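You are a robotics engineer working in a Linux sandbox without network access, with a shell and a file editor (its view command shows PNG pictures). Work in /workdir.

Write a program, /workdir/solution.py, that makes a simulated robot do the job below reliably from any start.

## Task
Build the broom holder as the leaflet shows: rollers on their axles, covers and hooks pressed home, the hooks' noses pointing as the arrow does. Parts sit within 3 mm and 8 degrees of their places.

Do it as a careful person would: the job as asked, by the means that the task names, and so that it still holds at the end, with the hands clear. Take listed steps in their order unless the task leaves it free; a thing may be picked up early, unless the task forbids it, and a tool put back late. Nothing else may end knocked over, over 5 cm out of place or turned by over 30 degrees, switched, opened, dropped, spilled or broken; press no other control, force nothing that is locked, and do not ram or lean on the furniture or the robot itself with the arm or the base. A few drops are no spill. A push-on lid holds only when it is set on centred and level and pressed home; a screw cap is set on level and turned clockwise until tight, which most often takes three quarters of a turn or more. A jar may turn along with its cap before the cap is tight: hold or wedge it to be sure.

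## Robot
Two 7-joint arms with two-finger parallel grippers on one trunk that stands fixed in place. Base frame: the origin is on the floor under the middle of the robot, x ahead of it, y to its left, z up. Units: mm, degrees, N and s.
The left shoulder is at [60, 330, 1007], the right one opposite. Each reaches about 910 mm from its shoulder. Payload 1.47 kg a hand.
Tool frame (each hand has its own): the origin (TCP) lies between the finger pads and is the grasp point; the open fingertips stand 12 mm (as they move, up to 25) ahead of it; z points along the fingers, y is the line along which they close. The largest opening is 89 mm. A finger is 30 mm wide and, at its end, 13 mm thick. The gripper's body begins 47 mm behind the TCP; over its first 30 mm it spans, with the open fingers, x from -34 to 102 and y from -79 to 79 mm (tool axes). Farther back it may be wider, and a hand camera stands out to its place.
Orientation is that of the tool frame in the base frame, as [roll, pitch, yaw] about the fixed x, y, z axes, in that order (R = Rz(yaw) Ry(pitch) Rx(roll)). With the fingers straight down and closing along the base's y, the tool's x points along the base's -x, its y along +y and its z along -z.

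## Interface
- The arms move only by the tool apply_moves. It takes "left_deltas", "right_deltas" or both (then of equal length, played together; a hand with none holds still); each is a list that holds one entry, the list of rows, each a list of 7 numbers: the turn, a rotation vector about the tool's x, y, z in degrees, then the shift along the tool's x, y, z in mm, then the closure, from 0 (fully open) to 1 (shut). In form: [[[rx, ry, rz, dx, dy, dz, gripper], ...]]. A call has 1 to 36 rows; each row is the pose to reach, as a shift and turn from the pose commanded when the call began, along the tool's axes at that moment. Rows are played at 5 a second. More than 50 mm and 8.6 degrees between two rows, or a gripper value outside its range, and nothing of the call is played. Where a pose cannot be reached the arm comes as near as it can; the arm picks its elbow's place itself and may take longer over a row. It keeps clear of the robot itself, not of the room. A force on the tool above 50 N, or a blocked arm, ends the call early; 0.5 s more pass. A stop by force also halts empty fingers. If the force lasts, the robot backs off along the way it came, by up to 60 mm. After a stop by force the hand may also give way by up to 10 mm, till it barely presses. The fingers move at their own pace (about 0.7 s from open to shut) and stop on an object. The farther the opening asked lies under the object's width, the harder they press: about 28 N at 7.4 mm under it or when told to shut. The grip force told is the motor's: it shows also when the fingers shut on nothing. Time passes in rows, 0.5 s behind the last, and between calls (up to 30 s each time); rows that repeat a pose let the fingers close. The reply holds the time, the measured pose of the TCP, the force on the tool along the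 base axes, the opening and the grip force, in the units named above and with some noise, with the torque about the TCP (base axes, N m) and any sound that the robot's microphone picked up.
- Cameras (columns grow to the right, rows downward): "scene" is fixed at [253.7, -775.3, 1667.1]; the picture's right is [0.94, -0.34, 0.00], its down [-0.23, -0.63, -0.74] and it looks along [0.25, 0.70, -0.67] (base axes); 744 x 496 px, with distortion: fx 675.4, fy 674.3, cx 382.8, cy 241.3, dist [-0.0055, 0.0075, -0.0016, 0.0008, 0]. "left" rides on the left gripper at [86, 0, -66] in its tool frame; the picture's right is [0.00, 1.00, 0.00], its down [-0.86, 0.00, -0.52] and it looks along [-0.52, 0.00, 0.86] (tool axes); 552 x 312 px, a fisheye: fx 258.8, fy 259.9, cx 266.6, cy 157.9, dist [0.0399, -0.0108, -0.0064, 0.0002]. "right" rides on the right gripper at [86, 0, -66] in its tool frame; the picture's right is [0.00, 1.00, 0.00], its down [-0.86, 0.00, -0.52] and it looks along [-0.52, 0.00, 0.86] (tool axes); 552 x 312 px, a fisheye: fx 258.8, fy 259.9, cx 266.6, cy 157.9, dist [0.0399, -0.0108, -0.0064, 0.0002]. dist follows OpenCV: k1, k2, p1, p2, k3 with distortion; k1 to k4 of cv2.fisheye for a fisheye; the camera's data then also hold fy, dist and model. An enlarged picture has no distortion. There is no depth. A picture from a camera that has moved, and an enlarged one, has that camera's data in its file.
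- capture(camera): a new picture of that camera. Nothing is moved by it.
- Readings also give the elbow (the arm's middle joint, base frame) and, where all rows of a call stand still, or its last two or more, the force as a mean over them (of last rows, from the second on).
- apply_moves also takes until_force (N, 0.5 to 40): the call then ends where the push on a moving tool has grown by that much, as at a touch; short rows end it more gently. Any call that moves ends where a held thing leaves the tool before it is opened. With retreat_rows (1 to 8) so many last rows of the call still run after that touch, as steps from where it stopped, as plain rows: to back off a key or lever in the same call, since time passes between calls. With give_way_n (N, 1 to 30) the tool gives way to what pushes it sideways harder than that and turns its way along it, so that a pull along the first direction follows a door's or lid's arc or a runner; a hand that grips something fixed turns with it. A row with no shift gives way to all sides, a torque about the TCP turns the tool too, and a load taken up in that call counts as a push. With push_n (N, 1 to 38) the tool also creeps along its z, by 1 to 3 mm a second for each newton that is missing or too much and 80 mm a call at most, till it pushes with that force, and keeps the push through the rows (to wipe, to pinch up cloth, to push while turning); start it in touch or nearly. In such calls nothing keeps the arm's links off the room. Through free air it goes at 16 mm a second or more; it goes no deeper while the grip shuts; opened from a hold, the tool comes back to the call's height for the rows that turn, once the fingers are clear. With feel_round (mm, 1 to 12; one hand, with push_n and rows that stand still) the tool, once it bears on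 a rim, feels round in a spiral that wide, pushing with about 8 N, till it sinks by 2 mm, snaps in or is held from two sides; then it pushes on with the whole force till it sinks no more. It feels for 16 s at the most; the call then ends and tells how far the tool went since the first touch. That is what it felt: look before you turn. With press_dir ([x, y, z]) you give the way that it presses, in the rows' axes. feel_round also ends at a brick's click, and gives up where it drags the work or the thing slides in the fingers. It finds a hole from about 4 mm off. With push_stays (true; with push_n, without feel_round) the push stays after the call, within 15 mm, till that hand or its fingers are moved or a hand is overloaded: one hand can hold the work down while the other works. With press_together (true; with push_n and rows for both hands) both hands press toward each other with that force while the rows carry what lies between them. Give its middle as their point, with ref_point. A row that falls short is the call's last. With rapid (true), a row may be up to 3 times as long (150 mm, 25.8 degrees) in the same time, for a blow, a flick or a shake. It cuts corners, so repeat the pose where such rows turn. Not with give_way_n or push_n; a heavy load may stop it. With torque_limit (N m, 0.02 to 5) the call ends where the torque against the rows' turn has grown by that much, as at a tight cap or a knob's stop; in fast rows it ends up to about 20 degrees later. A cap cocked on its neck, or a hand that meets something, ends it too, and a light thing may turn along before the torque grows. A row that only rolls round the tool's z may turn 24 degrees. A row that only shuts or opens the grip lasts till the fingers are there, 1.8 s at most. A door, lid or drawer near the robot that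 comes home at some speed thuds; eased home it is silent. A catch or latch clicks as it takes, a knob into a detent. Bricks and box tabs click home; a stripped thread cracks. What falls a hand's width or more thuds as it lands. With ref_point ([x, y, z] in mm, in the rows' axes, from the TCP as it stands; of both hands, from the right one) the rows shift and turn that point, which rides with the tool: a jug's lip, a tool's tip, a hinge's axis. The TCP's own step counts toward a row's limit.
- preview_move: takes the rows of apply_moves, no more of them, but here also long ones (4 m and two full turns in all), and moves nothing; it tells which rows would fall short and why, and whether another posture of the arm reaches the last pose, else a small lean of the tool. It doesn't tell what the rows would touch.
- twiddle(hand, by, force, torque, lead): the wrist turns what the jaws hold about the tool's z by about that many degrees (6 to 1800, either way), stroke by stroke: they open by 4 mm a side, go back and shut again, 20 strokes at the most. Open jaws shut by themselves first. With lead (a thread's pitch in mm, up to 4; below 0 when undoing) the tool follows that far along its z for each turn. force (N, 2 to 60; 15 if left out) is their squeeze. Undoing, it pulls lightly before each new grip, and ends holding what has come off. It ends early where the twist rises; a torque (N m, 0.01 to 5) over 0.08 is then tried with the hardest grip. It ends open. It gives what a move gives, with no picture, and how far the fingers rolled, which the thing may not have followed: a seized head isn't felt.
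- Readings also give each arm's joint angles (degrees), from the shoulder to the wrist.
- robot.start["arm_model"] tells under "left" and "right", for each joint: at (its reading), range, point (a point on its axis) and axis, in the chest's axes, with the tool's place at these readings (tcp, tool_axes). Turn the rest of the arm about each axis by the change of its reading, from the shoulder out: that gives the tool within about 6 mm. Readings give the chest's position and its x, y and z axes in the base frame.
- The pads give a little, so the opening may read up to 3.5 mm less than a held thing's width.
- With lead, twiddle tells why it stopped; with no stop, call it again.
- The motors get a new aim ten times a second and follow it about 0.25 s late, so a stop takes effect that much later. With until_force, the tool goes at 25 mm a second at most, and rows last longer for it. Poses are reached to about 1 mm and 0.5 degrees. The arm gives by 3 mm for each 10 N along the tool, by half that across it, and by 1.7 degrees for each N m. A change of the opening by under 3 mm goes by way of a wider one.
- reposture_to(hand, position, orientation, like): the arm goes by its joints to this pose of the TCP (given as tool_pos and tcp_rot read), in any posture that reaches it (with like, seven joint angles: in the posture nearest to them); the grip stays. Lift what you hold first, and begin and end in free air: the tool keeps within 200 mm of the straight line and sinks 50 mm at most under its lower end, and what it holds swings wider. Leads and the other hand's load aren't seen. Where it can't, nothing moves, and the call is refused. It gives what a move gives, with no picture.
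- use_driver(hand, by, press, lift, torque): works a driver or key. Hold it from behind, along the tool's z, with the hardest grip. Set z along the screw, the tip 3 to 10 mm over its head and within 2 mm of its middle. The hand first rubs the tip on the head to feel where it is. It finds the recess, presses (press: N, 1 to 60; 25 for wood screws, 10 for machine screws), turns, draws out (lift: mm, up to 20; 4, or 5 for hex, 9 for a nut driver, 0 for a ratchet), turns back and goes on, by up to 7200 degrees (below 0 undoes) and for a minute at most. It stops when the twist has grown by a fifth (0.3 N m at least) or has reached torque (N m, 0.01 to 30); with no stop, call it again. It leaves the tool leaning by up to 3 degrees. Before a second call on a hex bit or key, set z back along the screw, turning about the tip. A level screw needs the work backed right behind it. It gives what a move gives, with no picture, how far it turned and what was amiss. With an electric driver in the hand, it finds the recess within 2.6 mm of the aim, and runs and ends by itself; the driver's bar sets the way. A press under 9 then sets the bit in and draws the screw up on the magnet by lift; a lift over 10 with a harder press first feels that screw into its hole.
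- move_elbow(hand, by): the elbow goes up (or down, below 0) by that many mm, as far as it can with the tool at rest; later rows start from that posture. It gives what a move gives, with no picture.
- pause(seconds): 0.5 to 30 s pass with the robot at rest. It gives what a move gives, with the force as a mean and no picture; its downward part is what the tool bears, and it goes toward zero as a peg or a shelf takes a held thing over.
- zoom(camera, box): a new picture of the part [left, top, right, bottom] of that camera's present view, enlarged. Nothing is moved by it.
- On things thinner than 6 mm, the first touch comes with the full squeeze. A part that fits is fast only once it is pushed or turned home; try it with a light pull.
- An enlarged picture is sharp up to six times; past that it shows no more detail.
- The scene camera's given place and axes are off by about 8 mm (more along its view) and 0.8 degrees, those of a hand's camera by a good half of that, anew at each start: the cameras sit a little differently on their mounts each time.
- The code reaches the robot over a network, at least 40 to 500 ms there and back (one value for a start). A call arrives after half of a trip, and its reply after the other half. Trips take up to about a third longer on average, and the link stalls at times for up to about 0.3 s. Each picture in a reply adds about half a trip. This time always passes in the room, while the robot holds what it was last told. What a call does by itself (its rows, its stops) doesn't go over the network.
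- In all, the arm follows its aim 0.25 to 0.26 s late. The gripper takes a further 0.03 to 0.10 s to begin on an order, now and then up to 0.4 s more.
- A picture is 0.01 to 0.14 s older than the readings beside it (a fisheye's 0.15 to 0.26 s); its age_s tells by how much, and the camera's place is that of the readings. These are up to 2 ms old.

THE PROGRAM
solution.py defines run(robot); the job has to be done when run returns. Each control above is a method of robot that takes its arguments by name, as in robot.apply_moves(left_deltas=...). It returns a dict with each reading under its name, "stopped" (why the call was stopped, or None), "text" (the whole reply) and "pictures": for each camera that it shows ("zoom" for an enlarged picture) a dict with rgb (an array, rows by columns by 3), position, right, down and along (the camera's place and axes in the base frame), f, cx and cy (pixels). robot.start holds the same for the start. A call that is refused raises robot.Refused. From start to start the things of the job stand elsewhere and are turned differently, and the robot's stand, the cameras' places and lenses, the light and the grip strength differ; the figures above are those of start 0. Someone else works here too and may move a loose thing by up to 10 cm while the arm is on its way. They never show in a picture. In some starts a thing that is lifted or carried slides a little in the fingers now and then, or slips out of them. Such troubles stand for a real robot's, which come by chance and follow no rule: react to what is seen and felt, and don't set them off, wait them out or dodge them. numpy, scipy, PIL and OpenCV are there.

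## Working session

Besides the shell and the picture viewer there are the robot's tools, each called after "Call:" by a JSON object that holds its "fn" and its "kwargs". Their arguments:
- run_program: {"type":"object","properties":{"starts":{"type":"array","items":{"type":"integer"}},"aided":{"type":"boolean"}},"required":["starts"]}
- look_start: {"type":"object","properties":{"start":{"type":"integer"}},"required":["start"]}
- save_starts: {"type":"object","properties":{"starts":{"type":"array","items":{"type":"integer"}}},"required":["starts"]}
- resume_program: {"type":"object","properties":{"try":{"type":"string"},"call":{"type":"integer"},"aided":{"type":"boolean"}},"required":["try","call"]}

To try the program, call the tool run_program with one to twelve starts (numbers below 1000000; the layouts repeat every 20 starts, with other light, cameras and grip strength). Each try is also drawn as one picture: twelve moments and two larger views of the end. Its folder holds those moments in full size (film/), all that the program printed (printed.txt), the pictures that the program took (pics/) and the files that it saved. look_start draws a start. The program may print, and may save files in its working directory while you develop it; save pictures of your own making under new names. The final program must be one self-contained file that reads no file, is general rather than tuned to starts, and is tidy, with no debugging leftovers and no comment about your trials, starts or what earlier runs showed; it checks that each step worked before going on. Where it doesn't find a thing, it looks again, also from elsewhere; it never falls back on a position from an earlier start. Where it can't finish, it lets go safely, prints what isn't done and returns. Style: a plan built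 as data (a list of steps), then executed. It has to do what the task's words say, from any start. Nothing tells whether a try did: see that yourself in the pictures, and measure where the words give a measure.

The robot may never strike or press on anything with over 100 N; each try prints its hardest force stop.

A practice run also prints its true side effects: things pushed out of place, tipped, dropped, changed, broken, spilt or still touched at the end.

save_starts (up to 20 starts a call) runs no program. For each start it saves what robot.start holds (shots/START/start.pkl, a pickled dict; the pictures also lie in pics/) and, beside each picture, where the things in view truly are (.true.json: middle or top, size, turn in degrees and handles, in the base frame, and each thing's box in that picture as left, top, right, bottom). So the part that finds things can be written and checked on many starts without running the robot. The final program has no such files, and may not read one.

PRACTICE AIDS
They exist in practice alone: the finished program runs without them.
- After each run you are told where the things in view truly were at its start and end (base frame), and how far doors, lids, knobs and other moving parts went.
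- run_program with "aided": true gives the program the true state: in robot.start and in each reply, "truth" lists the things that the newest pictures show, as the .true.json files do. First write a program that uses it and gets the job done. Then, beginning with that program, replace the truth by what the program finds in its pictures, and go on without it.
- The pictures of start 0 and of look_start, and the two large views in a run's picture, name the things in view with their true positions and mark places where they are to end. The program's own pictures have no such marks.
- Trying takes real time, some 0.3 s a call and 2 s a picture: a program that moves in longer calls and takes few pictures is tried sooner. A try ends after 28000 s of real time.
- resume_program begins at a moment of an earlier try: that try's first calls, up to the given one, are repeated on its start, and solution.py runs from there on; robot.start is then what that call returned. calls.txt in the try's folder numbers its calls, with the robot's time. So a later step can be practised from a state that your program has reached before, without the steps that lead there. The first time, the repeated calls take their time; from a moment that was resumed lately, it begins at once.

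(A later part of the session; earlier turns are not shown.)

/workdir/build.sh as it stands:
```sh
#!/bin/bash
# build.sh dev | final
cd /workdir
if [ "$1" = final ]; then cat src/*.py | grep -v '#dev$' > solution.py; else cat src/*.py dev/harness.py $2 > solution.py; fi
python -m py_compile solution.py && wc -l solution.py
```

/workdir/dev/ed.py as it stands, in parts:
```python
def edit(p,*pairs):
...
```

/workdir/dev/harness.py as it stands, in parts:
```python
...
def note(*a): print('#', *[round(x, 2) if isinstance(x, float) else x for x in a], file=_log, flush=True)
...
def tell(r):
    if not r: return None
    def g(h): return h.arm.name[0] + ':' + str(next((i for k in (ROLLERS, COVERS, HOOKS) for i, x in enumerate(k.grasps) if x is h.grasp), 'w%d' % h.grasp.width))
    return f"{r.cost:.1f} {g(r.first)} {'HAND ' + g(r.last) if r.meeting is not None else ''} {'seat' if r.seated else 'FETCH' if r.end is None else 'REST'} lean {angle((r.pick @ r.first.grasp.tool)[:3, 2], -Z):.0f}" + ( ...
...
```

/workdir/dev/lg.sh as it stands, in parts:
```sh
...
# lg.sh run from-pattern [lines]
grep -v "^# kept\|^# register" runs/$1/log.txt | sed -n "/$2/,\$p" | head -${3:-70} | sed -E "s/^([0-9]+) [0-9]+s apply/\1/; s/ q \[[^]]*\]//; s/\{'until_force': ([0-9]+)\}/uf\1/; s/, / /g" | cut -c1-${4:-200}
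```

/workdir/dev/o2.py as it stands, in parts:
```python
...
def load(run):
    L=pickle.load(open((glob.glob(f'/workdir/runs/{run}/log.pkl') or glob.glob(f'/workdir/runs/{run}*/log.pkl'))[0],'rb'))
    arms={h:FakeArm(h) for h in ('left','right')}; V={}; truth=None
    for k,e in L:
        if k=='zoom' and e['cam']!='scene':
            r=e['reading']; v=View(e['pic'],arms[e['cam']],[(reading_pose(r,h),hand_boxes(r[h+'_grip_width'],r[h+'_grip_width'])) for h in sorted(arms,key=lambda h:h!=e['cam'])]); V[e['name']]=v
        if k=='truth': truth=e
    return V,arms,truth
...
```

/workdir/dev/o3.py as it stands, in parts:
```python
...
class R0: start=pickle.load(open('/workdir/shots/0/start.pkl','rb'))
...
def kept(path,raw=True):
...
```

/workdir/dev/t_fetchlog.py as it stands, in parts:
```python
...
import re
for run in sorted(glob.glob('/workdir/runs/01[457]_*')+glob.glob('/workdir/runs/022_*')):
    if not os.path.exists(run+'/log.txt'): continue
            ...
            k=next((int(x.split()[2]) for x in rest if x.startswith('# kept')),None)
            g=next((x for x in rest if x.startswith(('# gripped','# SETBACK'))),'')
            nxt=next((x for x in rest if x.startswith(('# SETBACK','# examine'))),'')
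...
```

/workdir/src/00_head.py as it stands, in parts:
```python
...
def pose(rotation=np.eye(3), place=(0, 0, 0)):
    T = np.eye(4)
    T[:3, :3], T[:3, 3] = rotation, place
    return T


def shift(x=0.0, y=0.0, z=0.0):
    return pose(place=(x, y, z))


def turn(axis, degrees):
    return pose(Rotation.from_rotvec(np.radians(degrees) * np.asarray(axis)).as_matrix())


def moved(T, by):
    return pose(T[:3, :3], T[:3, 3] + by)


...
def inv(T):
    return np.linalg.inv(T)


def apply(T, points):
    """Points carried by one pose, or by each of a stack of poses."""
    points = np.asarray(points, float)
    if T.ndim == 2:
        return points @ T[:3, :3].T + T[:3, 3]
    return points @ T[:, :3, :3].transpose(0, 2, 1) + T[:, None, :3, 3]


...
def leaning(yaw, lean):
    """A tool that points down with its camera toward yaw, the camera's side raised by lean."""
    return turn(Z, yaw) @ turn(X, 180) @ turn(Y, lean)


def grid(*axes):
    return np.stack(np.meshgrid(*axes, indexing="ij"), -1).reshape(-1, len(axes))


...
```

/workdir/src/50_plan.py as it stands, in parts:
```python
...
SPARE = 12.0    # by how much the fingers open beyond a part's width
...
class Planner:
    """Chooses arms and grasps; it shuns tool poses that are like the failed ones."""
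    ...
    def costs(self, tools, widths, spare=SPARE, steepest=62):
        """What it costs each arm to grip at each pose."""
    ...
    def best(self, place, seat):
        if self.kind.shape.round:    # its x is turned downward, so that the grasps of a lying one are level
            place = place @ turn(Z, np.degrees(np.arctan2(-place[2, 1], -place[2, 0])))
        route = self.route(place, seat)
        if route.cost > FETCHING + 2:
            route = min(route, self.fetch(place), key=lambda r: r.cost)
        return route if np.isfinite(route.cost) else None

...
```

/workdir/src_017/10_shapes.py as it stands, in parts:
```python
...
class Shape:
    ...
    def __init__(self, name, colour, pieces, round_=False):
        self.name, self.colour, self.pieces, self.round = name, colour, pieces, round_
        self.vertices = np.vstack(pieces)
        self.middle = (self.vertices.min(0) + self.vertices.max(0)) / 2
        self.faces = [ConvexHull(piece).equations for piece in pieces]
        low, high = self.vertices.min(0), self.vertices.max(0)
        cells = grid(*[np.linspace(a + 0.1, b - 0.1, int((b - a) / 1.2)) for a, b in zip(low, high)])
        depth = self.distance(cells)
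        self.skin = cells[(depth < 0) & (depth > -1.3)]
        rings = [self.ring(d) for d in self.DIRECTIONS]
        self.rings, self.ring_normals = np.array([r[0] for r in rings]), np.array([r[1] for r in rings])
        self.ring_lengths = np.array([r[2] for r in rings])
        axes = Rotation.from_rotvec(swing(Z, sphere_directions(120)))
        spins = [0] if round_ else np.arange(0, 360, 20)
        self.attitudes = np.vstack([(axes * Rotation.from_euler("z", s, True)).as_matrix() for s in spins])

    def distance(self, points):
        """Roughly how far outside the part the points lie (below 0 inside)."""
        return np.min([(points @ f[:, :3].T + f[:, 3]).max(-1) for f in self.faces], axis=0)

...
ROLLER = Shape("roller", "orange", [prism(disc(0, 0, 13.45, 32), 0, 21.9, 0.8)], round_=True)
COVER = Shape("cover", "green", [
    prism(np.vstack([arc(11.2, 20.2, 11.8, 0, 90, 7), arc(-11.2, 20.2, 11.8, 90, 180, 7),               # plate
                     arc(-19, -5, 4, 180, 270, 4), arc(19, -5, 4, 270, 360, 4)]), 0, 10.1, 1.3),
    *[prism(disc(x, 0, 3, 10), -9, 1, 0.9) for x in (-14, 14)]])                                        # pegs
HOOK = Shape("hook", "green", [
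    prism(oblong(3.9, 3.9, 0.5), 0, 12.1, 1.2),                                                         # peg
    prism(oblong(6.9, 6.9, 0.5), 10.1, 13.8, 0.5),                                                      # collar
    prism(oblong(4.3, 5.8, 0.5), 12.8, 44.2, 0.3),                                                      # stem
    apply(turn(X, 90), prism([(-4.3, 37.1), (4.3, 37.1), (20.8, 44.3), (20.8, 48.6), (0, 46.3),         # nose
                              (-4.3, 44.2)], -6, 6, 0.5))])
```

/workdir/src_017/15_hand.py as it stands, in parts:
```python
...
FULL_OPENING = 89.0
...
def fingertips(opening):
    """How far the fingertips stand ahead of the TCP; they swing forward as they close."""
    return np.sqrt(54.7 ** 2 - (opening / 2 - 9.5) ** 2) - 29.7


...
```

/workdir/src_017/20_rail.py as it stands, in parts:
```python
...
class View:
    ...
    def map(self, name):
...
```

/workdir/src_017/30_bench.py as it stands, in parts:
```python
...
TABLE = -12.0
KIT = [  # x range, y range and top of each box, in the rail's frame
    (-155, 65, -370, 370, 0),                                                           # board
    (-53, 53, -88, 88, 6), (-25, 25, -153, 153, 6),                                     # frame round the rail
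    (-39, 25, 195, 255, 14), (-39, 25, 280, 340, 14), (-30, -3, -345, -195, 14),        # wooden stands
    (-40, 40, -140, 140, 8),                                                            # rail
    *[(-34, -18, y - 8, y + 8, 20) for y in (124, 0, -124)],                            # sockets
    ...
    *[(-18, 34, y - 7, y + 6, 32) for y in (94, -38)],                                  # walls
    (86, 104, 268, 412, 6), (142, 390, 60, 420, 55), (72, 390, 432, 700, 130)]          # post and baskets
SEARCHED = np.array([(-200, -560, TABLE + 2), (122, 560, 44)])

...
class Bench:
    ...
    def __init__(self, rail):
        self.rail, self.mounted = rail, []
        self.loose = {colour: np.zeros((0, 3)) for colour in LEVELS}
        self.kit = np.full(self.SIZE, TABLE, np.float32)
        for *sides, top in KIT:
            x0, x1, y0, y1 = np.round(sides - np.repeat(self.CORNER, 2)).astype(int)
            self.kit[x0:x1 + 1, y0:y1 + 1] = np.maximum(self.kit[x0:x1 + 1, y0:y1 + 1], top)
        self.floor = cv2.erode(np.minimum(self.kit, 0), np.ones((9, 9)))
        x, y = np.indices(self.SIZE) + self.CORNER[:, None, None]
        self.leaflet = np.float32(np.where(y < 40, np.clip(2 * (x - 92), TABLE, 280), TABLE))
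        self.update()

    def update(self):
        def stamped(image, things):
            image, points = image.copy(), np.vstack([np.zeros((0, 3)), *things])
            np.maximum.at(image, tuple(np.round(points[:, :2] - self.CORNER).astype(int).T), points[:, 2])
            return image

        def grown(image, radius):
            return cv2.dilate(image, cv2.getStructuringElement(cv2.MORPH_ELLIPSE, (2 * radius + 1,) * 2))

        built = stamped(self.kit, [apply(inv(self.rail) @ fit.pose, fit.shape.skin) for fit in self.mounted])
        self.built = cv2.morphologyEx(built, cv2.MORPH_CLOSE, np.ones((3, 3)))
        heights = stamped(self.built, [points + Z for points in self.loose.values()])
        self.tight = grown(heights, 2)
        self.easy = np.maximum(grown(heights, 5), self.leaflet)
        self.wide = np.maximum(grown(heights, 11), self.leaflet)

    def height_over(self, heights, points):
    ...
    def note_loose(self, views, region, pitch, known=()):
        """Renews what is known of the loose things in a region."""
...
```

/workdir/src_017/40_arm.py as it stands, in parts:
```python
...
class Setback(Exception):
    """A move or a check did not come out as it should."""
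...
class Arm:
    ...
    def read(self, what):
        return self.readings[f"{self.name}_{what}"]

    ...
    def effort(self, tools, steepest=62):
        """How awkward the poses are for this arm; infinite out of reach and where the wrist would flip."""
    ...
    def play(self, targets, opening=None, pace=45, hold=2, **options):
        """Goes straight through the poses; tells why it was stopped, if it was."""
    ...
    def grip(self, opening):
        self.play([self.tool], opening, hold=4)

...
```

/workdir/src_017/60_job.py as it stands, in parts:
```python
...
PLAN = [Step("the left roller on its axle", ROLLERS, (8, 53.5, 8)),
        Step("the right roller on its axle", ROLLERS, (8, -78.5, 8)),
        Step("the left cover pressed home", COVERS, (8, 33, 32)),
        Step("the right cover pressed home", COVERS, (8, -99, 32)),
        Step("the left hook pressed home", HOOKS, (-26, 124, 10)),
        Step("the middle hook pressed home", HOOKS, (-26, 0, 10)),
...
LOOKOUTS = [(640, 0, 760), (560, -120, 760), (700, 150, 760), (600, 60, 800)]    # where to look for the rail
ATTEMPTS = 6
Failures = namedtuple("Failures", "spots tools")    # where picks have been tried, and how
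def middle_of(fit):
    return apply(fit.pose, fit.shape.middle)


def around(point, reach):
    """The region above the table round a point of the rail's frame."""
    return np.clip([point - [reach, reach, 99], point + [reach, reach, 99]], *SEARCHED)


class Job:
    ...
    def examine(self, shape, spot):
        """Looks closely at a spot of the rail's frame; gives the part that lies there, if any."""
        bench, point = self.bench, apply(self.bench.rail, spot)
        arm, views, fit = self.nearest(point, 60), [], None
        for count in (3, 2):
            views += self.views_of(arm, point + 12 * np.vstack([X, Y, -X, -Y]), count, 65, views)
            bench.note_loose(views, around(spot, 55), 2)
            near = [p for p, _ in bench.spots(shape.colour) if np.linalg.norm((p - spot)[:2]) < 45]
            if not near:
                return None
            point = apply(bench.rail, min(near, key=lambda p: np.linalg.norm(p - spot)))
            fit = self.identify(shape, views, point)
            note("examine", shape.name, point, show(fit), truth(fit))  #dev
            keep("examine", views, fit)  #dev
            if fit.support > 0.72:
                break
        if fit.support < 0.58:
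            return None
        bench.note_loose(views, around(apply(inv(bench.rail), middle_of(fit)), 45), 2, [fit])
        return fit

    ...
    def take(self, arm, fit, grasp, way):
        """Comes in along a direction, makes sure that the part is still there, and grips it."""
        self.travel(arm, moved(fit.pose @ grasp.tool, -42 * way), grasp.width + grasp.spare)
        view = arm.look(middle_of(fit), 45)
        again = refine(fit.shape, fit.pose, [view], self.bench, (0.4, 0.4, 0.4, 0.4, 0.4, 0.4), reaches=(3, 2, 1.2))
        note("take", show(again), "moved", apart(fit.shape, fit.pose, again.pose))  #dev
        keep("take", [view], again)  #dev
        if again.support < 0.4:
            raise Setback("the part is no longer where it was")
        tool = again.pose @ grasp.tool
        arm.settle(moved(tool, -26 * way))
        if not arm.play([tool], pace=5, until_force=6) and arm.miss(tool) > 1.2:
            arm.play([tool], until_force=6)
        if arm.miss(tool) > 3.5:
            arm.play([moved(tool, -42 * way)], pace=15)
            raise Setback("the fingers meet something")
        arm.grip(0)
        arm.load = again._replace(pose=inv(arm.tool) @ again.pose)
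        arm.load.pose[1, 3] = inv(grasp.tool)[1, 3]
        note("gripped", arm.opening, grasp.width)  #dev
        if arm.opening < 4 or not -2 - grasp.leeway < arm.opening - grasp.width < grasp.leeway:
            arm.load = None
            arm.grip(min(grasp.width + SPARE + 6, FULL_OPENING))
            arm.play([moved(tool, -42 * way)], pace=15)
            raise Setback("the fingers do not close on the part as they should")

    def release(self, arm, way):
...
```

```bash
cd /workdir; cat > dev/t_fetch.py <<'E'
exec(open('/workdir/dev/o3.py').read())
job=Job(R0)
def cands(self, place, spare=6):
        shape = self.kind.shape
        middle, skin = apply(place, shape.middle), apply(place, shape.skin[::len(shape.skin) // 600 + 1])
        frames = np.array([moved(leaning(yaw, lean) @ turn(X, roll), middle) for yaw, lean, roll in
                           itertools.product(range(0, 360, 12), range(-36, 49, 12), (-15, 0, 15))])
        found = []
        for frame in frames[np.isfinite([arm.effort(frames @ shift(z=-20)) for arm in self.arms]).any(0)]:
            points = apply(inv(frame), skin)
            for aside, depth in itertools.product(range(-25, 26, 5), np.arange(-10, 12, 2.5)):
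                beyond = np.maximum(np.abs(points[:, 0] - aside) - 15, points[:, 2] - depth)
                held, near = points[beyond < -2], points[beyond < 1.5]
                if len(held) < 15: continue
                low, high = held[:, 1].min(), held[:, 1].max()
                pads = held[held[:, 1] < low + 0.7], held[held[:, 1] > high - 0.7]
                skew = np.linalg.norm((pads[0].mean(0) - pads[1].mean(0))[::2]) / (high - low)
                taper, shallow = np.ptp(near[:, 1]) - (high - low), 5 - depth + np.vstack(pads)[:, 2].mean()
                if skew < 0.6 and taper < 4:
                    low, high = near[:, 1].min(), near[:, 1].max()
                    width = 2 * round((high - low + 1) / 2)
                    found.append((frame @ shift(aside, (low + high) / 2, depth - fingertips(width)), width,
                                  20 * skew ** 2 + taper + abs(aside) / 15 + width / 40 + max(shallow, 0) / 2, (skew,taper,aside,shallow, np.ptp(points[:,1])-(high-low))))
        tools, widths, doubts, parts = map(np.array, zip(*found))
        c0=self.costs(tools, widths, spare).min(0); cost = c0 + doubts
        print('n',len(cost),'finite',np.isfinite(cost).sum())
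        for i in np.argsort(cost)[:8]:
            if np.isfinite(cost[i]):
                G=inv(place)@tools[i]
                print(' ',round(cost[i],1),'c0',round(c0[i],1),'w',widths[i],'skew,taper,aside,shallow,short',parts[i],'closing',G[:3,1],'tip',apply(G,[0,0,fingertips(widths[i])]).round(1))
for p in sys.argv[1:]:
    f,V,B,t,d=kept('/workdir/runs/'+p)
    print(p, apply(inv(B.rail),middle_of(f)), t['yaw'], t['tilt'])
    cands(Planner(B,job.arms,KD[f.shape.name],[]),f.pose)
E
python dev/t_fetch.py 022_start212/k009_examine.pkl 022_start212/k014_examine.pkl 022_start201/k013_examine.pkl 022_start212/k022_examine.pkl; python - <<'E'
import cv2,numpy as np
ims=[cv2.imread(f'/workdir/runs/022_start212/{k}_examine.jpg') for k in ('k009','k014','k022')]
cv2.imwrite('/workdir/pics/c212.jpg',np.vstack([i[:,:900] for i in ims]))
E
```

```text
022_start212/k009_examine.pkl [ 56.08 382.8   -0.73] 46.0 5
n 15668 finite 0
022_start212/k014_examine.pkl [ 83.06 372.74   7.74] -1.0 6
n 7060 finite 0
022_start201/k013_examine.pkl [-156.23  267.14    0.59] -67.0 29
n 23030 finite 0
022_start212/k022_examine.pkl [102.03 359.17  -5.07] 15.0 17
n 10143 finite 0
```

View /workdir/pics/c212.jpg

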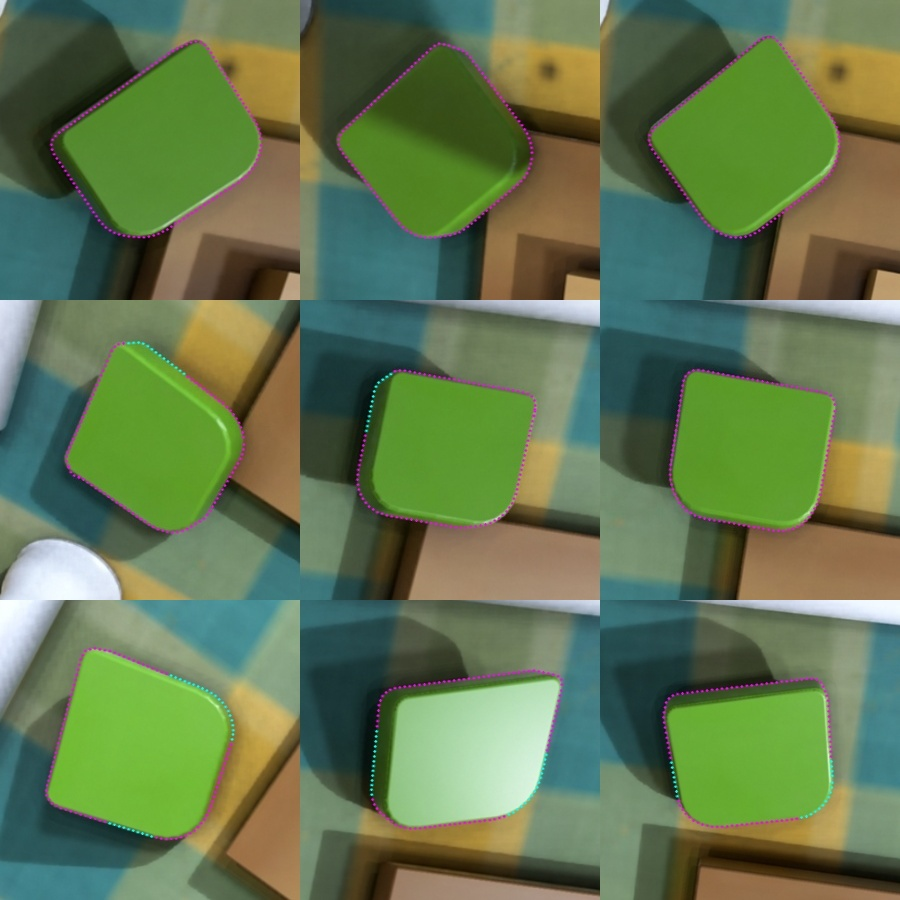

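```bash
cd /workdir; sed -i 's|    cands(Planner|    B.note_loose(V, around(apply(inv(B.rail), middle_of(f)), 45), 2, [f])\n    cands(Planner|' dev/t_fetch.py; python dev/t_fetch.py 022_start212/k009_examine.pkl 022_start212/k014_examine.pkl 022_start201/k013_examine.pkl 022_start212/k022_examine.pkl
```

```text
022_start212/k009_examine.pkl [ 56.08 382.8   -0.73] 46.0 5
n 15668 finite 72
  4.9 c0 1.8 w 44 skew,taper,aside,shallow,short [ 0.26  0.35  5.   -0.52  4.38] closing [ 0.97  0.15 -0.2 ] tip [ 0.5 17.9  3.6]
  5.0 c0 2.5 w 42 skew,taper,aside,shallow,short [  0.1    0.5  -10.    -0.6    4.97] closing [ 0.98  0.1  -0.18] tip [3.7 5.5 9.4]
  5.3 c0 1.9 w 44 skew,taper,aside,shallow,short [ 0.11  1.64 -5.   -1.27  4.05] closing [ 0.97  0.15 -0.2 ] tip [2.  7.7 4.2]
  5.3 c0 1.7 w 48 skew,taper,aside,shallow,short [0.14 0.92 5.   1.52 1.66] closing [-0.98  0.15  0.14] tip [ 0.4 12.5  9.6]
  5.4 c0 1.6 w 44 skew,taper,aside,shallow,short [ 0.14  1.99 -5.   -1.21  5.14] closing [ 0.97  0.15 -0.2 ] tip [2.9 8.6 6.4]
  5.5 c0 1.7 w 44 skew,taper,aside,shallow,short [ 0.06  2.26 -5.   -0.09  6.86] closing [ 0.93  0.3  -0.2 ] tip [ 3.3 10.6  6.9]
  5.6 c0 2.7 w 44 skew,taper,aside,shallow,short [  0.12   0.87 -10.    -2.5    4.24] closing [ 0.98  0.1  -0.18] tip [3.  4.2 7.3]
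  5.8 c0 2.1 w 46 skew,taper,aside,shallow,short [0.09 1.67 5.   0.67 1.64] closing [-1.   -0.02 -0.06] tip [ 0.3 14.1 11.5]
022_start212/k014_examine.pkl [ 83.06 372.74   7.74] -1.0 6
n 7060 finite 34
  3.5 c0 0.7 w 38 skew,taper,aside,shallow,short [  0.06   0.02 -25.     0.15   3.24] closing [0.01 0.94 0.33] tip [-25.9  14.8  -1.9]
  4.0 c0 1.4 w 38 skew,taper,aside,shallow,short [  0.13   0.02 -20.    -1.05   3.22] closing [0.01 0.94 0.33] tip [-21.3  14.1   0. ]
  4.9 c0 1.4 w 38 skew,taper,aside,shallow,short [  0.06   0.8  -25.    -2.35   2.46] closing [0.01 0.94 0.33] tip [-26.9  13.7   0.1]
  5.3 c0 3.0 w 50 skew,taper,aside,shallow,short [  0.05   0.   -10.     0.77   4.78] closing [-0.72  0.62  0.31] tip [-8.9  6.  -1.2]
  5.5 c0 0.9 w 36 skew,taper,aside,shallow,short [  0.14   1.15 -25.     1.15   8.65] closing [-0.2   0.92  0.33] tip [-26.5  11.9  -1.5]
  5.5 c0 1.4 w 38 skew,taper,aside,shallow,short [  0.06   0.6  -25.     1.71   3.81] closing [-0.04  0.95  0.31] tip [-26.2  15.2  -5.1]
  5.6 c0 0.7 w 38 skew,taper,aside,shallow,short [  0.09   1.91 -20.     1.1    3.22] closing [0.01 0.94 0.33] tip [-20.3  14.9  -2.1]
  6.0 c0 0.7 w 38 skew,taper,aside,shallow,short [  0.04   1.91 -25.     1.43   3.24] closing [0.01 0.94 0.33] tip [-24.8  15.6  -4. ]
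022_start201/k013_examine.pkl [-156.23  267.14    0.59] -67.0 29
n 23030 finite 1540
  2.0 c0 0.2 w 42 skew,taper,aside,shallow,short [ 0.14  0.09 -5.   -1.15  3.5 ] closing [-0.98 -0.01  0.18] tip [ 2.1 13.9  6.9]
  2.1 c0 0.0 w 40 skew,taper,aside,shallow,short [0.12 0.36 0.   0.8  3.6 ] closing [-0.07 -0.98 -0.2 ] tip [ 6.1 10.2  8.4]
  2.1 c0 0.1 w 42 skew,taper,aside,shallow,short [ 0.19  0.24  0.   -1.01  2.09] closing [ 0.12 -0.95 -0.29] tip [ 3.1 10.3  4.4]
  2.3 c0 0.2 w 42 skew,taper,aside,shallow,short [  0.13   0.05 -10.    -1.55   3.54] closing [-0.98 -0.01  0.18] tip [ 2.  19.5  6.8]
  2.3 c0 0.1 w 42 skew,taper,aside,shallow,short [ 0.11  0.9   0.   -0.51  2.34] closing [ 0.12 -0.95 -0.29] tip [4.6 9.8 6.3]
  2.3 c0 0.3 w 42 skew,taper,aside,shallow,short [ 0.17  0.13 -5.   -1.39  3.97] closing [-0.98  0.03  0.21] tip [ 2.9 10.9  9.1]
  2.3 c0 0.3 w 42 skew,taper,aside,shallow,short [ 0.17  0.13 -5.   -0.13  4.1 ] closing [-0.98  0.03  0.21] tip [ 3.4  9.4 11.1]
  2.4 c0 0.2 w 42 skew,taper,aside,shallow,short [  0.15   0.09 -10.    -0.22   3.54] closing [-0.98 -0.01  0.18] tip [ 2.5 18.4  9. ]
022_start212/k022_examine.pkl [102.03 359.17  -5.07] 15.0 17
n 10143 finite 0
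```

```bash
cd /workdir; cp -r src src_018; python - <<'E'
exec(open('/workdir/dev/ed.py').read())
edit('10_shapes.py',('self.skin = cells[(depth < 0) & (depth > -1.3)]','self.skin = np.random.default_rng(0).permutation(cells[(depth < 0) & (depth > -1.3)])'))
E
sed -i 's|shape.skin\[::len(shape.skin) // 600 + 1\]|shape.skin[:1500]|' dev/t_fetch.py; time python dev/t_fetch.py 022_start212/k009_examine.pkl 022_start212/k014_examine.pkl 022_start201/k013_examine.pkl; python - <<'E'
exec(open('/workdir/dev/o3.py').read())
print([len(s.skin) for s in (ROLLER,COVER,HOOK)])
E
```

```text
022_start212/k009_examine.pkl [ 56.08 382.8   -0.73] 46.0 5
n 16680 finite 79
  5.7 c0 1.5 w 48 skew,taper,aside,shallow,short [0.07 1.64 0.   2.42 2.01] closing [ 0.97  0.15 -0.2 ] tip [ 0.3 13.   5.3]
  5.7 c0 3.2 w 48 skew,taper,aside,shallow,short [ 0.05  0.29 -5.    1.25  0.38] closing [1.   0.02 0.06] tip [-0.1 10.6  9.5]
  5.9 c0 2.4 w 48 skew,taper,aside,shallow,short [0.12 0.74 5.   1.93 1.48] closing [-0.98  0.15  0.14] tip [-0.1 10.9  7.7]
  5.9 c0 2.7 w 48 skew,taper,aside,shallow,short [  0.11   1.1  -10.    -1.48   0.85] closing [ 0.98  0.1  -0.18] tip [1.3 4.1 7.6]
  5.9 c0 3.1 w 48 skew,taper,aside,shallow,short [ 0.03  0.19 10.    1.41  0.36] closing [-1.   -0.02 -0.06] tip [-0.3  8.6 12.7]
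  6.1 c0 1.5 w 48 skew,taper,aside,shallow,short [ 0.02  1.84 -5.    2.27  2.01] closing [ 0.97  0.15 -0.2 ] tip [1.4 8.3 6.7]
  6.1 c0 2.4 w 48 skew,taper,aside,shallow,short [0.06 1.43 0.   2.09 0.46] closing [1.   0.02 0.06] tip [-0.  13.6  7.8]
  6.2 c0 2.1 w 46 skew,taper,aside,shallow,short [0.08 1.36 5.   2.14 0.55] closing [-1.   -0.02 -0.06] tip [-0.2 14.1 11.4]
022_start212/k014_examine.pkl [ 83.06 372.74   7.74] -1.0 6
n 7741 finite 57
  4.3 c0 0.7 w 38 skew,taper,aside,shallow,short [  0.05   0.92 -25.    -0.23   3.68] closing [0.01 0.94 0.33] tip [-25.9  15.5  -1.7]
  4.8 c0 0.9 w 36 skew,taper,aside,shallow,short [  0.11   0.65 -25.     0.99   9.72] closing [-0.2   0.92  0.33] tip [-26.5  12.1  -1.5]
  5.3 c0 0.7 w 38 skew,taper,aside,shallow,short [  0.16   0.73 -20.     2.12   3.2 ] closing [0.01 0.94 0.33] tip [-20.3  15.7  -1.8]
  5.3 c0 0.7 w 38 skew,taper,aside,shallow,short [  0.03   1.18 -25.     1.63   3.68] closing [0.01 0.94 0.33] tip [-24.8  16.2  -3.8]
  5.6 c0 0.8 w 38 skew,taper,aside,shallow,short [  0.25   0.24 -20.     2.14   9.31] closing [-0.2   0.92  0.33] tip [-21.1  13.5  -1.5]
  5.7 c0 3.0 w 50 skew,taper,aside,shallow,short [  0.02   0.12 -10.     1.34   5.02] closing [-0.72  0.62  0.31] tip [-9.   6.1 -1.2]
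  5.9 c0 1.0 w 40 skew,taper,aside,shallow,short [  0.04   2.03 -25.     0.25   7.01] closing [0.21 0.92 0.33] tip [-24.9  19.2  -1.7]
  6.0 c0 1.3 w 40 skew,taper,aside,shallow,short [  0.12   1.67 -20.     0.79   2.  ] closing [0.01 0.94 0.33] tip [-21.3  14.4   0.1]
022_start201/k013_examine.pkl [-156.23  267.14    0.59] -67.0 29
n 23308 finite 1742
  1.8 c0 0.2 w 48 skew,taper,aside,shallow,short [0.11 0.   0.   0.34 0.18] closing [-0.98 -0.01  0.18] tip [-0.1  9.3  5.2]
  2.1 c0 0.3 w 48 skew,taper,aside,shallow,short [ 0.09  0.17 -5.   -0.81  0.38] closing [-0.98  0.03  0.21] tip [ 0.8 12.5  7.5]
  2.2 c0 0.0 w 42 skew,taper,aside,shallow,short [ 0.07  0.   15.   -0.6   1.55] closing [-0.07 -0.98 -0.2 ] tip [14.7 12.7 -3.4]
  2.2 c0 0.1 w 48 skew,taper,aside,shallow,short [0.13 0.   5.   0.35 0.18] closing [-0.98 -0.01  0.18] tip [-0.5  4.8  3.1]
  2.3 c0 0.2 w 48 skew,taper,aside,shallow,short [ 0.15  0.18 -5.   -0.21  0.06] closing [-0.98 -0.01  0.18] tip [-0.1 14.9  5. ]
  2.4 c0 0.1 w 48 skew,taper,aside,shallow,short [0.13 0.08 0.   1.18 0.18] closing [-0.98 -0.01  0.18] tip [0.3 8.3 7.4]
  2.4 c0 0.3 w 48 skew,taper,aside,shallow,short [ 0.17  0.34  0.   -0.23  0.5 ] closing [-0.98  0.03  0.21] tip [0.4 7.  6.6]
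  2.4 c0 0.2 w 54 skew,taper,aside,shallow,short [0.15 0.14 0.   0.47 0.  ] closing [-0.9  -0.43  0.03] tip [-0.9 10.   2.9]
[1656, 3284, 1530]
real	0m21.718s
user	0m20.914s
sys	0m0.742s
```

```bash
cd /workdir; for r in runs/022_* runs/017_*; do grep -n "held thing left" $r/log.txt | cut -d: -f1 | while read n; do echo "== $r"; sed -n "$((n-9)),${n}p" $r/log.txt | grep -v "kept" | tail -4 | sed -E "s/^([0-9]+) [0-9]+s apply/\1/; s/ q \[[^]]*\]//; s/\{'until_force': ([0-9]+)\}/uf\1/; s/, / /g; s/\(.*hand\).*//; s/change.*\|//" | cut -c1-110; done; done
```

```text
== runs/022_start207
72 l 5  p [638.2 470.0 782.0] F [0.0 0.1 0.3] w 25.2
# gripped 25.2 26
73 l 4  p [639.7 469.3 813.1] F [0.5 -0.8 0.1] w 25.2
74 l 31  p [643.8 346.5 855.8] F [0.1 -1.8 -0.2] w 0.0 stopped in row 11 
== runs/022_start207
376 l 5  p [551.8 -14.3 791.6] F [0.3 -1.1 1.0] w 14.1
# gripped 14.1 14
377 l 4  p [553.0 -16.5 822.2] F [0.5 -0.6 0.1] w 14.1
378 l 24  p [553.6 26.8 842.4] F [0.1 0.5 -0.3] w 0.0 stopped in row 14 
== runs/022_start207
531 r 5  p [586.3 9.7 845.3] F [-1.1 0.2 -0.3] w 26.1
532 r 5  p [593.0 -21.5 868.1] F [0.0 -0.1 0.6] w 26.1
533 r 16  p [388.9 -448.1 984.9] F [0.3 0.6 0.6] w 88.8
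534 l 30  p [595.0 -14.7 879.5] F [0.5 -0.4 -0.3] w 0.1 stopped in row 18 
== runs/022_start212
142 l 3  p [727.4 451.6 813.0] F [-0.9 0.5 0.4] w 51.0
143 l 8 uf6 p [734.7 450.0 787.6] F [-0.1 -0.1 0.4] w 51.0
144 l 3 uf6 p [732.0 447.2 787.1] F [0.0 -0.8 -1.0] w 51.0
145 l 5  p [734.1 445.9 792.9] F [0.6 0.0 0.7] w 0.0 stopped in row 3 
== runs/022_start213
270 r 5  p [517.6 -215.7 790.1] F [0.9 -0.2 0.4] w 13.9
# gripped 13.9 14
271 r 4  p [518.1 -214.7 820.9] F [-0.1 0.6 -1.0] w 13.9
272 r 16  p [557.5 -125.7 836.5] F [-0.3 0.1 -0.5] w 0.0 stopped in row 10 
== runs/022_start216
123 r 5  p [493.2 -232.4 794.3] F [0.3 -0.5 0.3] w 24.8
# gripped 24.8 26
124 r 5  p [493.2 -232.4 824.6] F [0.4 0.4 -0.5] w 24.8
125 r 17  p [533.0 -205.4 843.5] F [-0.6 -0.1 -0.6] w 0.4 stopped in row 7 
== runs/022_start216
237 r 5  p [458.9 59.5 793.3] F [-0.7 -0.4 0.0] w 46.0
# gripped 46.0 46
238 r 4  p [460.0 59.3 824.3] F [0.2 -0.1 -0.6] w 46.0
239 r 21  p [543.1 -84.6 839.7] F [-0.2 -1.7 0.7] w 0.0 stopped in row 13 
== runs/022_start216
432 r 5  p [527.9 -435.4 792.3] F [0.0 -0.2 -0.6] w 14.1
# gripped 14.1 14
433 r 4  p [528.2 -435.1 822.5] F [-0.2 0.4 -0.1] w 14.1
434 r 19  p [531.0 -158.4 855.3] F [-0.6 2.5 -0.1] w 0.0 stopped in row 14 
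== runs/022_start31341
140 l 5  p [554.1 419.9 786.6] F [-0.1 0.3 -0.4] w 45.9
# gripped 45.9 46
141 l 5  p [553.4 421.6 816.9] F [0.6 -0.4 -0.6] w 45.9
142 l 12  p [579.7 243.6 846.9] F [-0.1 -1.9 -2.3] w 0.2 stopped in row 10 
== runs/017_start101
368 r 5  p [633.9 -12.2 849.8] F [0.2 -0.2 1.0] w 26.1
369 r 5  p [640.3 -45.6 871.4] F [-0.8 -0.4 -0.6] w 26.1
370 r 16  p [387.6 -447.6 987.2] F [1.0 -0.2 -0.5] w 88.7
371 l 30  p [644.0 24.8 867.1] F [0.3 1.3 -0.9] w 0.0 stopped in row 17 
== runs/017_start108
216 l 5  p [575.3 363.0 788.5] F [0.6 -0.3 0.5] w 45.8
# gripped 45.8 46
217 l 5  p [574.6 363.1 817.5] F [-0.3 0.2 -0.5] w 45.8
218 l 10  p [538.5 124.6 835.1] F [-0.6 0.1 -0.1] w 0.0 stopped in row 10 
== runs/017_start117
301 r 5  p [508.6 -268.5 791.3] F [0.0 0.1 0.7] w 14.2
# gripped 14.2 14
302 r 4  p [508.5 -268.3 821.0] F [0.5 0.2 -0.8] w 14.2
303 r 22  p [520.6 -135.3 836.9] F [-0.2 0.6 0.3] w 0.0 stopped in row 12 
```

```bash
cd /workdir; python - <<'E'
exec(open('/workdir/dev/ed.py').read())
edit('50_plan.py',('apply(place, shape.skin[::len(shape.skin) // 600 + 1])','apply(place, shape.skin[:1500])'),('if len(held) < 15:','if len(held) < 35:'))
edit('30_bench.py',
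('''    (86, 104, 268, 412, 6), (142, 390, 60, 420, 55), (72, 390, 432, 700, 130)]          # post and baskets
''','''    (142, 390, 60, 420, 55), (72, 390, 432, 700, 130)]                                  # baskets
POST = (86, 104, 268, 412, 6)    # lies loose between the board and the baskets
'''),
('''        self.kit = np.full(self.SIZE, TABLE, np.float32)
        for *sides, top in KIT:
            x0, x1, y0, y1 = np.round(sides - np.repeat(self.CORNER, 2)).astype(int)
            self.kit[x0:x1 + 1, y0:y1 + 1] = np.maximum(self.kit[x0:x1 + 1, y0:y1 + 1], top)
        self.floor = cv2.erode(np.minimum(self.kit, 0), np.ones((9, 9)))
        x, y = np.indices(self.SIZE) + self.CORNER[:, None, None]
        self.leaflet = np.float32(np.where(y < 40, np.clip(2 * (x - 92), TABLE, 280), TABLE))
        self.update()
''','''        x, y = np.indices(self.SIZE) + self.CORNER[:, None, None]
        self.leaflet = np.float32(np.where(y < 40, np.clip(2 * (x - 92), TABLE, 280), TABLE))
        self.lay_out(POST)

    def lay_out(self, post):
        self.kit, self.post = np.full(self.SIZE, TABLE, np.float32), post
        for *sides, top in (*KIT, post):
            x0, x1, y0, y1 = np.round(sides - np.repeat(self.CORNER, 2)).astype(int)
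            self.kit[x0:x1 + 1, y0:y1 + 1] = np.maximum(self.kit[x0:x1 + 1, y0:y1 + 1], top)
        self.floor = cv2.erode(np.minimum(self.kit, 0), np.ones((9, 9)))
        self.update()

    def check_post(self, fit):
        """If a part is seen where the post should be, the post has rolled away toward the baskets."""
        place, (near, _, *ends, top) = inv(self.rail) @ fit.pose, self.post
        axis = grid([near + 9], np.linspace(*ends, 50), [top - 9])
        if fit.shape.distance(apply(inv(place), axis)).min() < 4:
            near = apply(place, fit.shape.vertices)[:, 0].max() + 1
            self.lay_out((near, near + 40, *ends, top))
'''))
edit('60_job.py',
('ATTEMPTS = 6','ATTEMPTS = 10'),
('''            return None
        bench.note_loose(views, around(apply(inv(bench.rail), middle_of(fit)), 45), 2, [fit])''',
'''            return None
        bench.check_post(fit)
        bench.note_loose(views, around(apply(inv(bench.rail), middle_of(fit)), 45), 2, [fit])'''),
('''        arm.grip(0)
        arm.load = again._replace(pose=inv(arm.tool) @ again.pose)
        arm.load.pose[1, 3] = inv(grasp.tool)[1, 3]
        note("gripped", arm.opening, grasp.width)  #dev
        if arm.opening < 4 or not -2 - grasp.leeway < arm.opening - grasp.width < grasp.leeway:
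            arm.load = None
            arm.grip(min(grasp.width + SPARE + 6, FULL_OPENING))
            arm.play([moved(tool, -42 * way)], pace=15)
            raise Setback("the fingers do not close on the part as they should")
''','''        least = max(grasp.width - grasp.leeway - 2, 5)
        arm.grip(least - 2)    # no farther yet, so that a part that slides out is not flung away
        note("gripped", arm.opening, grasp.width)  #dev
        if not least < arm.opening < grasp.width + grasp.leeway:
            arm.grip(min(grasp.width + SPARE + 6, FULL_OPENING))
            arm.play([moved(tool, -42 * way)], pace=15)
            raise Setback("the fingers do not close on the part as they should")
        arm.grip(0)
        note("shut", arm.opening)  #dev
        arm.load = again._replace(pose=inv(arm.tool) @ again.pose)
        arm.load.pose[1, 3] = inv(grasp.tool)[1, 3]
'''))
E
cat > dev/t_replan.py <<'E'
exec(open('/workdir/dev/o3.py').read())
job=Job(R0)
import re
def replan(p,old=''):
    f,V,B,t,d=kept(p); B.check_post(f); B.note_loose(V, around(apply(inv(B.rail), middle_of(f)), 45), 2, [f])
    t0=time.time(); r=Planner(B,job.arms,KD[f.shape.name],[]).best(f.pose,B.rail@shift(*PLAN[len(B.mounted)].seat))
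    G=r and r.first.grasp.tool
    print(p[14:-12],f.shape.name,'|',old,'->',tell(r),'post',round(B.post[0]),round(time.time()-t0),'s',*(('closing',G[:3,1],'tip',apply(G,[0,0,fingertips(r.first.grasp.width)]).round()) if r else ()),flush=True)
if sys.argv[1:]:
    for p in sys.argv[1:]: replan('/workdir/runs/'+p)
else:
  for run in sorted(glob.glob('/workdir/runs/01[57]_*')+glob.glob('/workdir/runs/022_*')):
    L=open(run+'/log.txt').read().split('\n')
    for i,l in enumerate(L):
        if l.startswith('# route') and 'FETCH' in l:
            g=next((x for x in L[i+1:i+40] if x.startswith(('# gripped','# SETBACK'))),'')
            replan(f'{run}/k{int(L[i-1].split()[2]):03d}_examine.pkl',' '.join(l.split()[2:4]+g.split()[2:3]))
E
python dev/t_replan.py 022_start212/k022_examine.pkl; python dev/t_replan.py | cut -c1-170
```

```text
022_start212/k022 cover |  -> 6.6 l:65  seat lean 42/25 z 795 post 127 12 s closing [-1.  0.  0.] tip [0. 6. 6.]
015_start10/k027 hook | 22.4 r:w14 14.2 -> 22.4 r:w14  FETCH lean 24 post 86 7 s closing [ 0.99 -0.03  0.15] tip [-2.  2. 22.]
015_start13/k019 hook | 22.1 r:w38 39.0 -> 22.3 r:w8  FETCH lean 0 post 86 20 s closing [ 0.23 -0.04 -0.97] tip [22. -2. 47.]
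015_start14/k009 cover | 21.9 l:w40 42.1 -> 21.8 l:w42  FETCH lean 0 post 86 26 s closing [ 0.03 -0.97 -0.25] tip [ 1. 12.  3.]
015_start16/k021 hook | 22.2 r:w54 53.6 -> 22.1 r:w14  FETCH lean 24 post 86 7 s closing [-1.    0.01 -0.09] tip [-2.  7. 26.]
015_start19/k017 hook | 21.7 r:w54 54.5 -> 21.4 l:w14  FETCH lean 24 post 86 9 s closing [0.99 0.01 0.13] tip [-2.  7. 25.]
015_start7/k008 roller | 21.3 l:w28 25.1 -> 21.2 l:w28  FETCH lean 12 post 86 10 s closing [-0.   -1.   -0.03] tip [ 6. -0. 17.]
015_start7/k010 roller | 21.0 r:w24 21.9 -> 7.8 r:34  REST lean 15/45 z 767 post 86 5 s closing [0. 1. 0.] tip [ 3.  0. 11.]
015_start7/k018 cover | 22.4 l:w54 55.4 -> 22.6 l:w56  FETCH lean 36 post 86 8 s closing [-0.78  0.6   0.17] tip [ 6. 16.  8.]
017_start101/k017 cover | 22.0 l:w42 47.2 -> 21.7 l:w48  FETCH lean 19 post 86 16 s closing [-0.98 -0.01  0.18] tip [-0.  9.  5.]
017_start102/k013 cover | 22.9 l:w56 56.1 -> 22.4 l:w56  FETCH lean 19 post 86 4 s closing [-0.82 -0.56 -0.12] tip [-0. 10.  3.]
017_start103/k017 hook | 23.2 l:w14 14.2 -> 21.8 l:w14  FETCH lean 12 post 86 8 s closing [ 1.   -0.02 -0.02] tip [-0.  1. 20.]
017_start103/k031 hook | 21.9 r:w54 54.2 -> 22.0 r:w54  FETCH lean 0 post 86 6 s closing [0.41 0.01 0.91] tip [12. -3. 23.]
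017_start108/k010 roller | 22.9 l:w28 26.2 -> 23.2 l:w28  FETCH lean 28 post 86 5 s closing [ 0.24 -0.97  0.04] tip [-4. -1. 15.]
017_start108/k027 hook | 22.3 r:w28 29.0 -> 21.8 l:w14  FETCH lean 19 post 86 12 s closing [-1.    0.03  0.  ] tip [-1.  1. 19.]
017_start109/k015 cover | 22.2 r:w42 42.6 -> 21.8 l:w48  FETCH lean 15 post 86 20 s closing [-0.98 -0.01  0.17] tip [-1. 11.  1.]
017_start109/k033 hook | 23.0 r:w16 14.6 -> 23.0 r:w16  FETCH lean 39 post 86 4 s closing [ 0.25  0.97 -0.02] tip [-1.  0. 24.]
017_start118/k042 hook | 21.6 r:w54 54.2 -> 21.6 r:w54  FETCH lean 0 post 86 7 s closing [0.44 0.02 0.9 ] tip [ 7. -2. 25.]
022_start201/k005 roller | 21.9 l:w28 26.5 -> 21.9 l:w28  FETCH lean 12 post 86 5 s closing [ 0.97 -0.26  0.  ] tip [ 4. 14. 14.]
022_start201/k013 cover | 22.0 l:w42 31.5 -> 21.8 l:w48  FETCH lean 19 post 86 14 s closing [-0.98 -0.01  0.18] tip [-0.  9.  5.]
022_start201/k020 cover | 22.2 l:w40 42.0 -> 21.6 l:w42  FETCH lean 12 post 86 14 s closing [-0.   -0.97 -0.24] tip [ 3. 12.  5.]
022_start207/k006 roller | 21.3 l:w28 24.7 -> 21.1 l:w28  FETCH lean 12 post 86 9 s closing [-0.   -1.   -0.04] tip [ 6. -0. 17.]
022_start207/k018 cover | 22.8 l:w54 56.0 -> 22.6 l:w56  FETCH lean 36 post 86 8 s closing [-0.78  0.6   0.17] tip [ 6. 16.  8.]
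022_start212/k009 cover | 24.9 l:w44 0.0 -> 25.7 l:w48  FETCH lean 19 post 86 5 s closing [ 0.97  0.15 -0.2 ] tip [ 0. 13.  5.]
022_start212/k012 cover | 22.0 l:w56 55.3 -> 22.1 l:w56  FETCH lean 24 post 86 3 s closing [-0.81  0.58  0.02] tip [ 1. 11.  1.]
022_start212/k014 cover | 23.5 l:w38 0.0 -> 24.3 l:w38  FETCH lean 28 post 105 3 s closing [0.01 0.94 0.33] tip [-26.  15.  -2.]
022_start213/k017 hook | 22.8 r:w46 46.4 -> 22.1 r:w8  FETCH lean 0 post 86 13 s closing [ 0.22 -0.02 -0.98] tip [22. -2. 47.]
022_start214/k009 cover | 22.1 r:w40 42.3 -> 21.8 r:w48  FETCH lean 15 post 86 10 s closing [ 0.98 -0.02 -0.18] tip [-1. 12.  1.]
022_start216/k025 hook | 22.2 r:w54 53.6 -> 22.1 r:w14  FETCH lean 24 post 86 6 s closing [-1.   -0.01 -0.09] tip [-2.  7. 26.]
022_start31341/k018 cover | 22.0 l:w42 43.4 -> 21.8 l:w48  FETCH lean 19 post 86 12 s closing [-0.98 -0.01  0.18] tip [-0.  9.  5.]
```

```bash
cd /workdir; python - <<'E'
exec(open('/workdir/dev/ed.py').read())
edit('50_plan.py',('if skew < 0.6 and taper < 4:','if skew < 0.6 and taper < 4 and high - low > 8:'))
E
python dev/t_replan.py 015_start13/k019_examine.pkl 022_start213/k017_examine.pkl | cut -c1-170; ./build.sh dev
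```

```text
015_start13/k019 hook |  -> 22.5 l:w24  FETCH lean 24 post 86 16 s closing [ 1.   -0.01 -0.09] tip [ 8.  7. 33.]
022_start213/k017 hook |  -> 22.3 l:w24  FETCH lean 24 post 86 12 s closing [ 1.    0.   -0.09] tip [ 8.  3. 31.]
1708 solution.py
```

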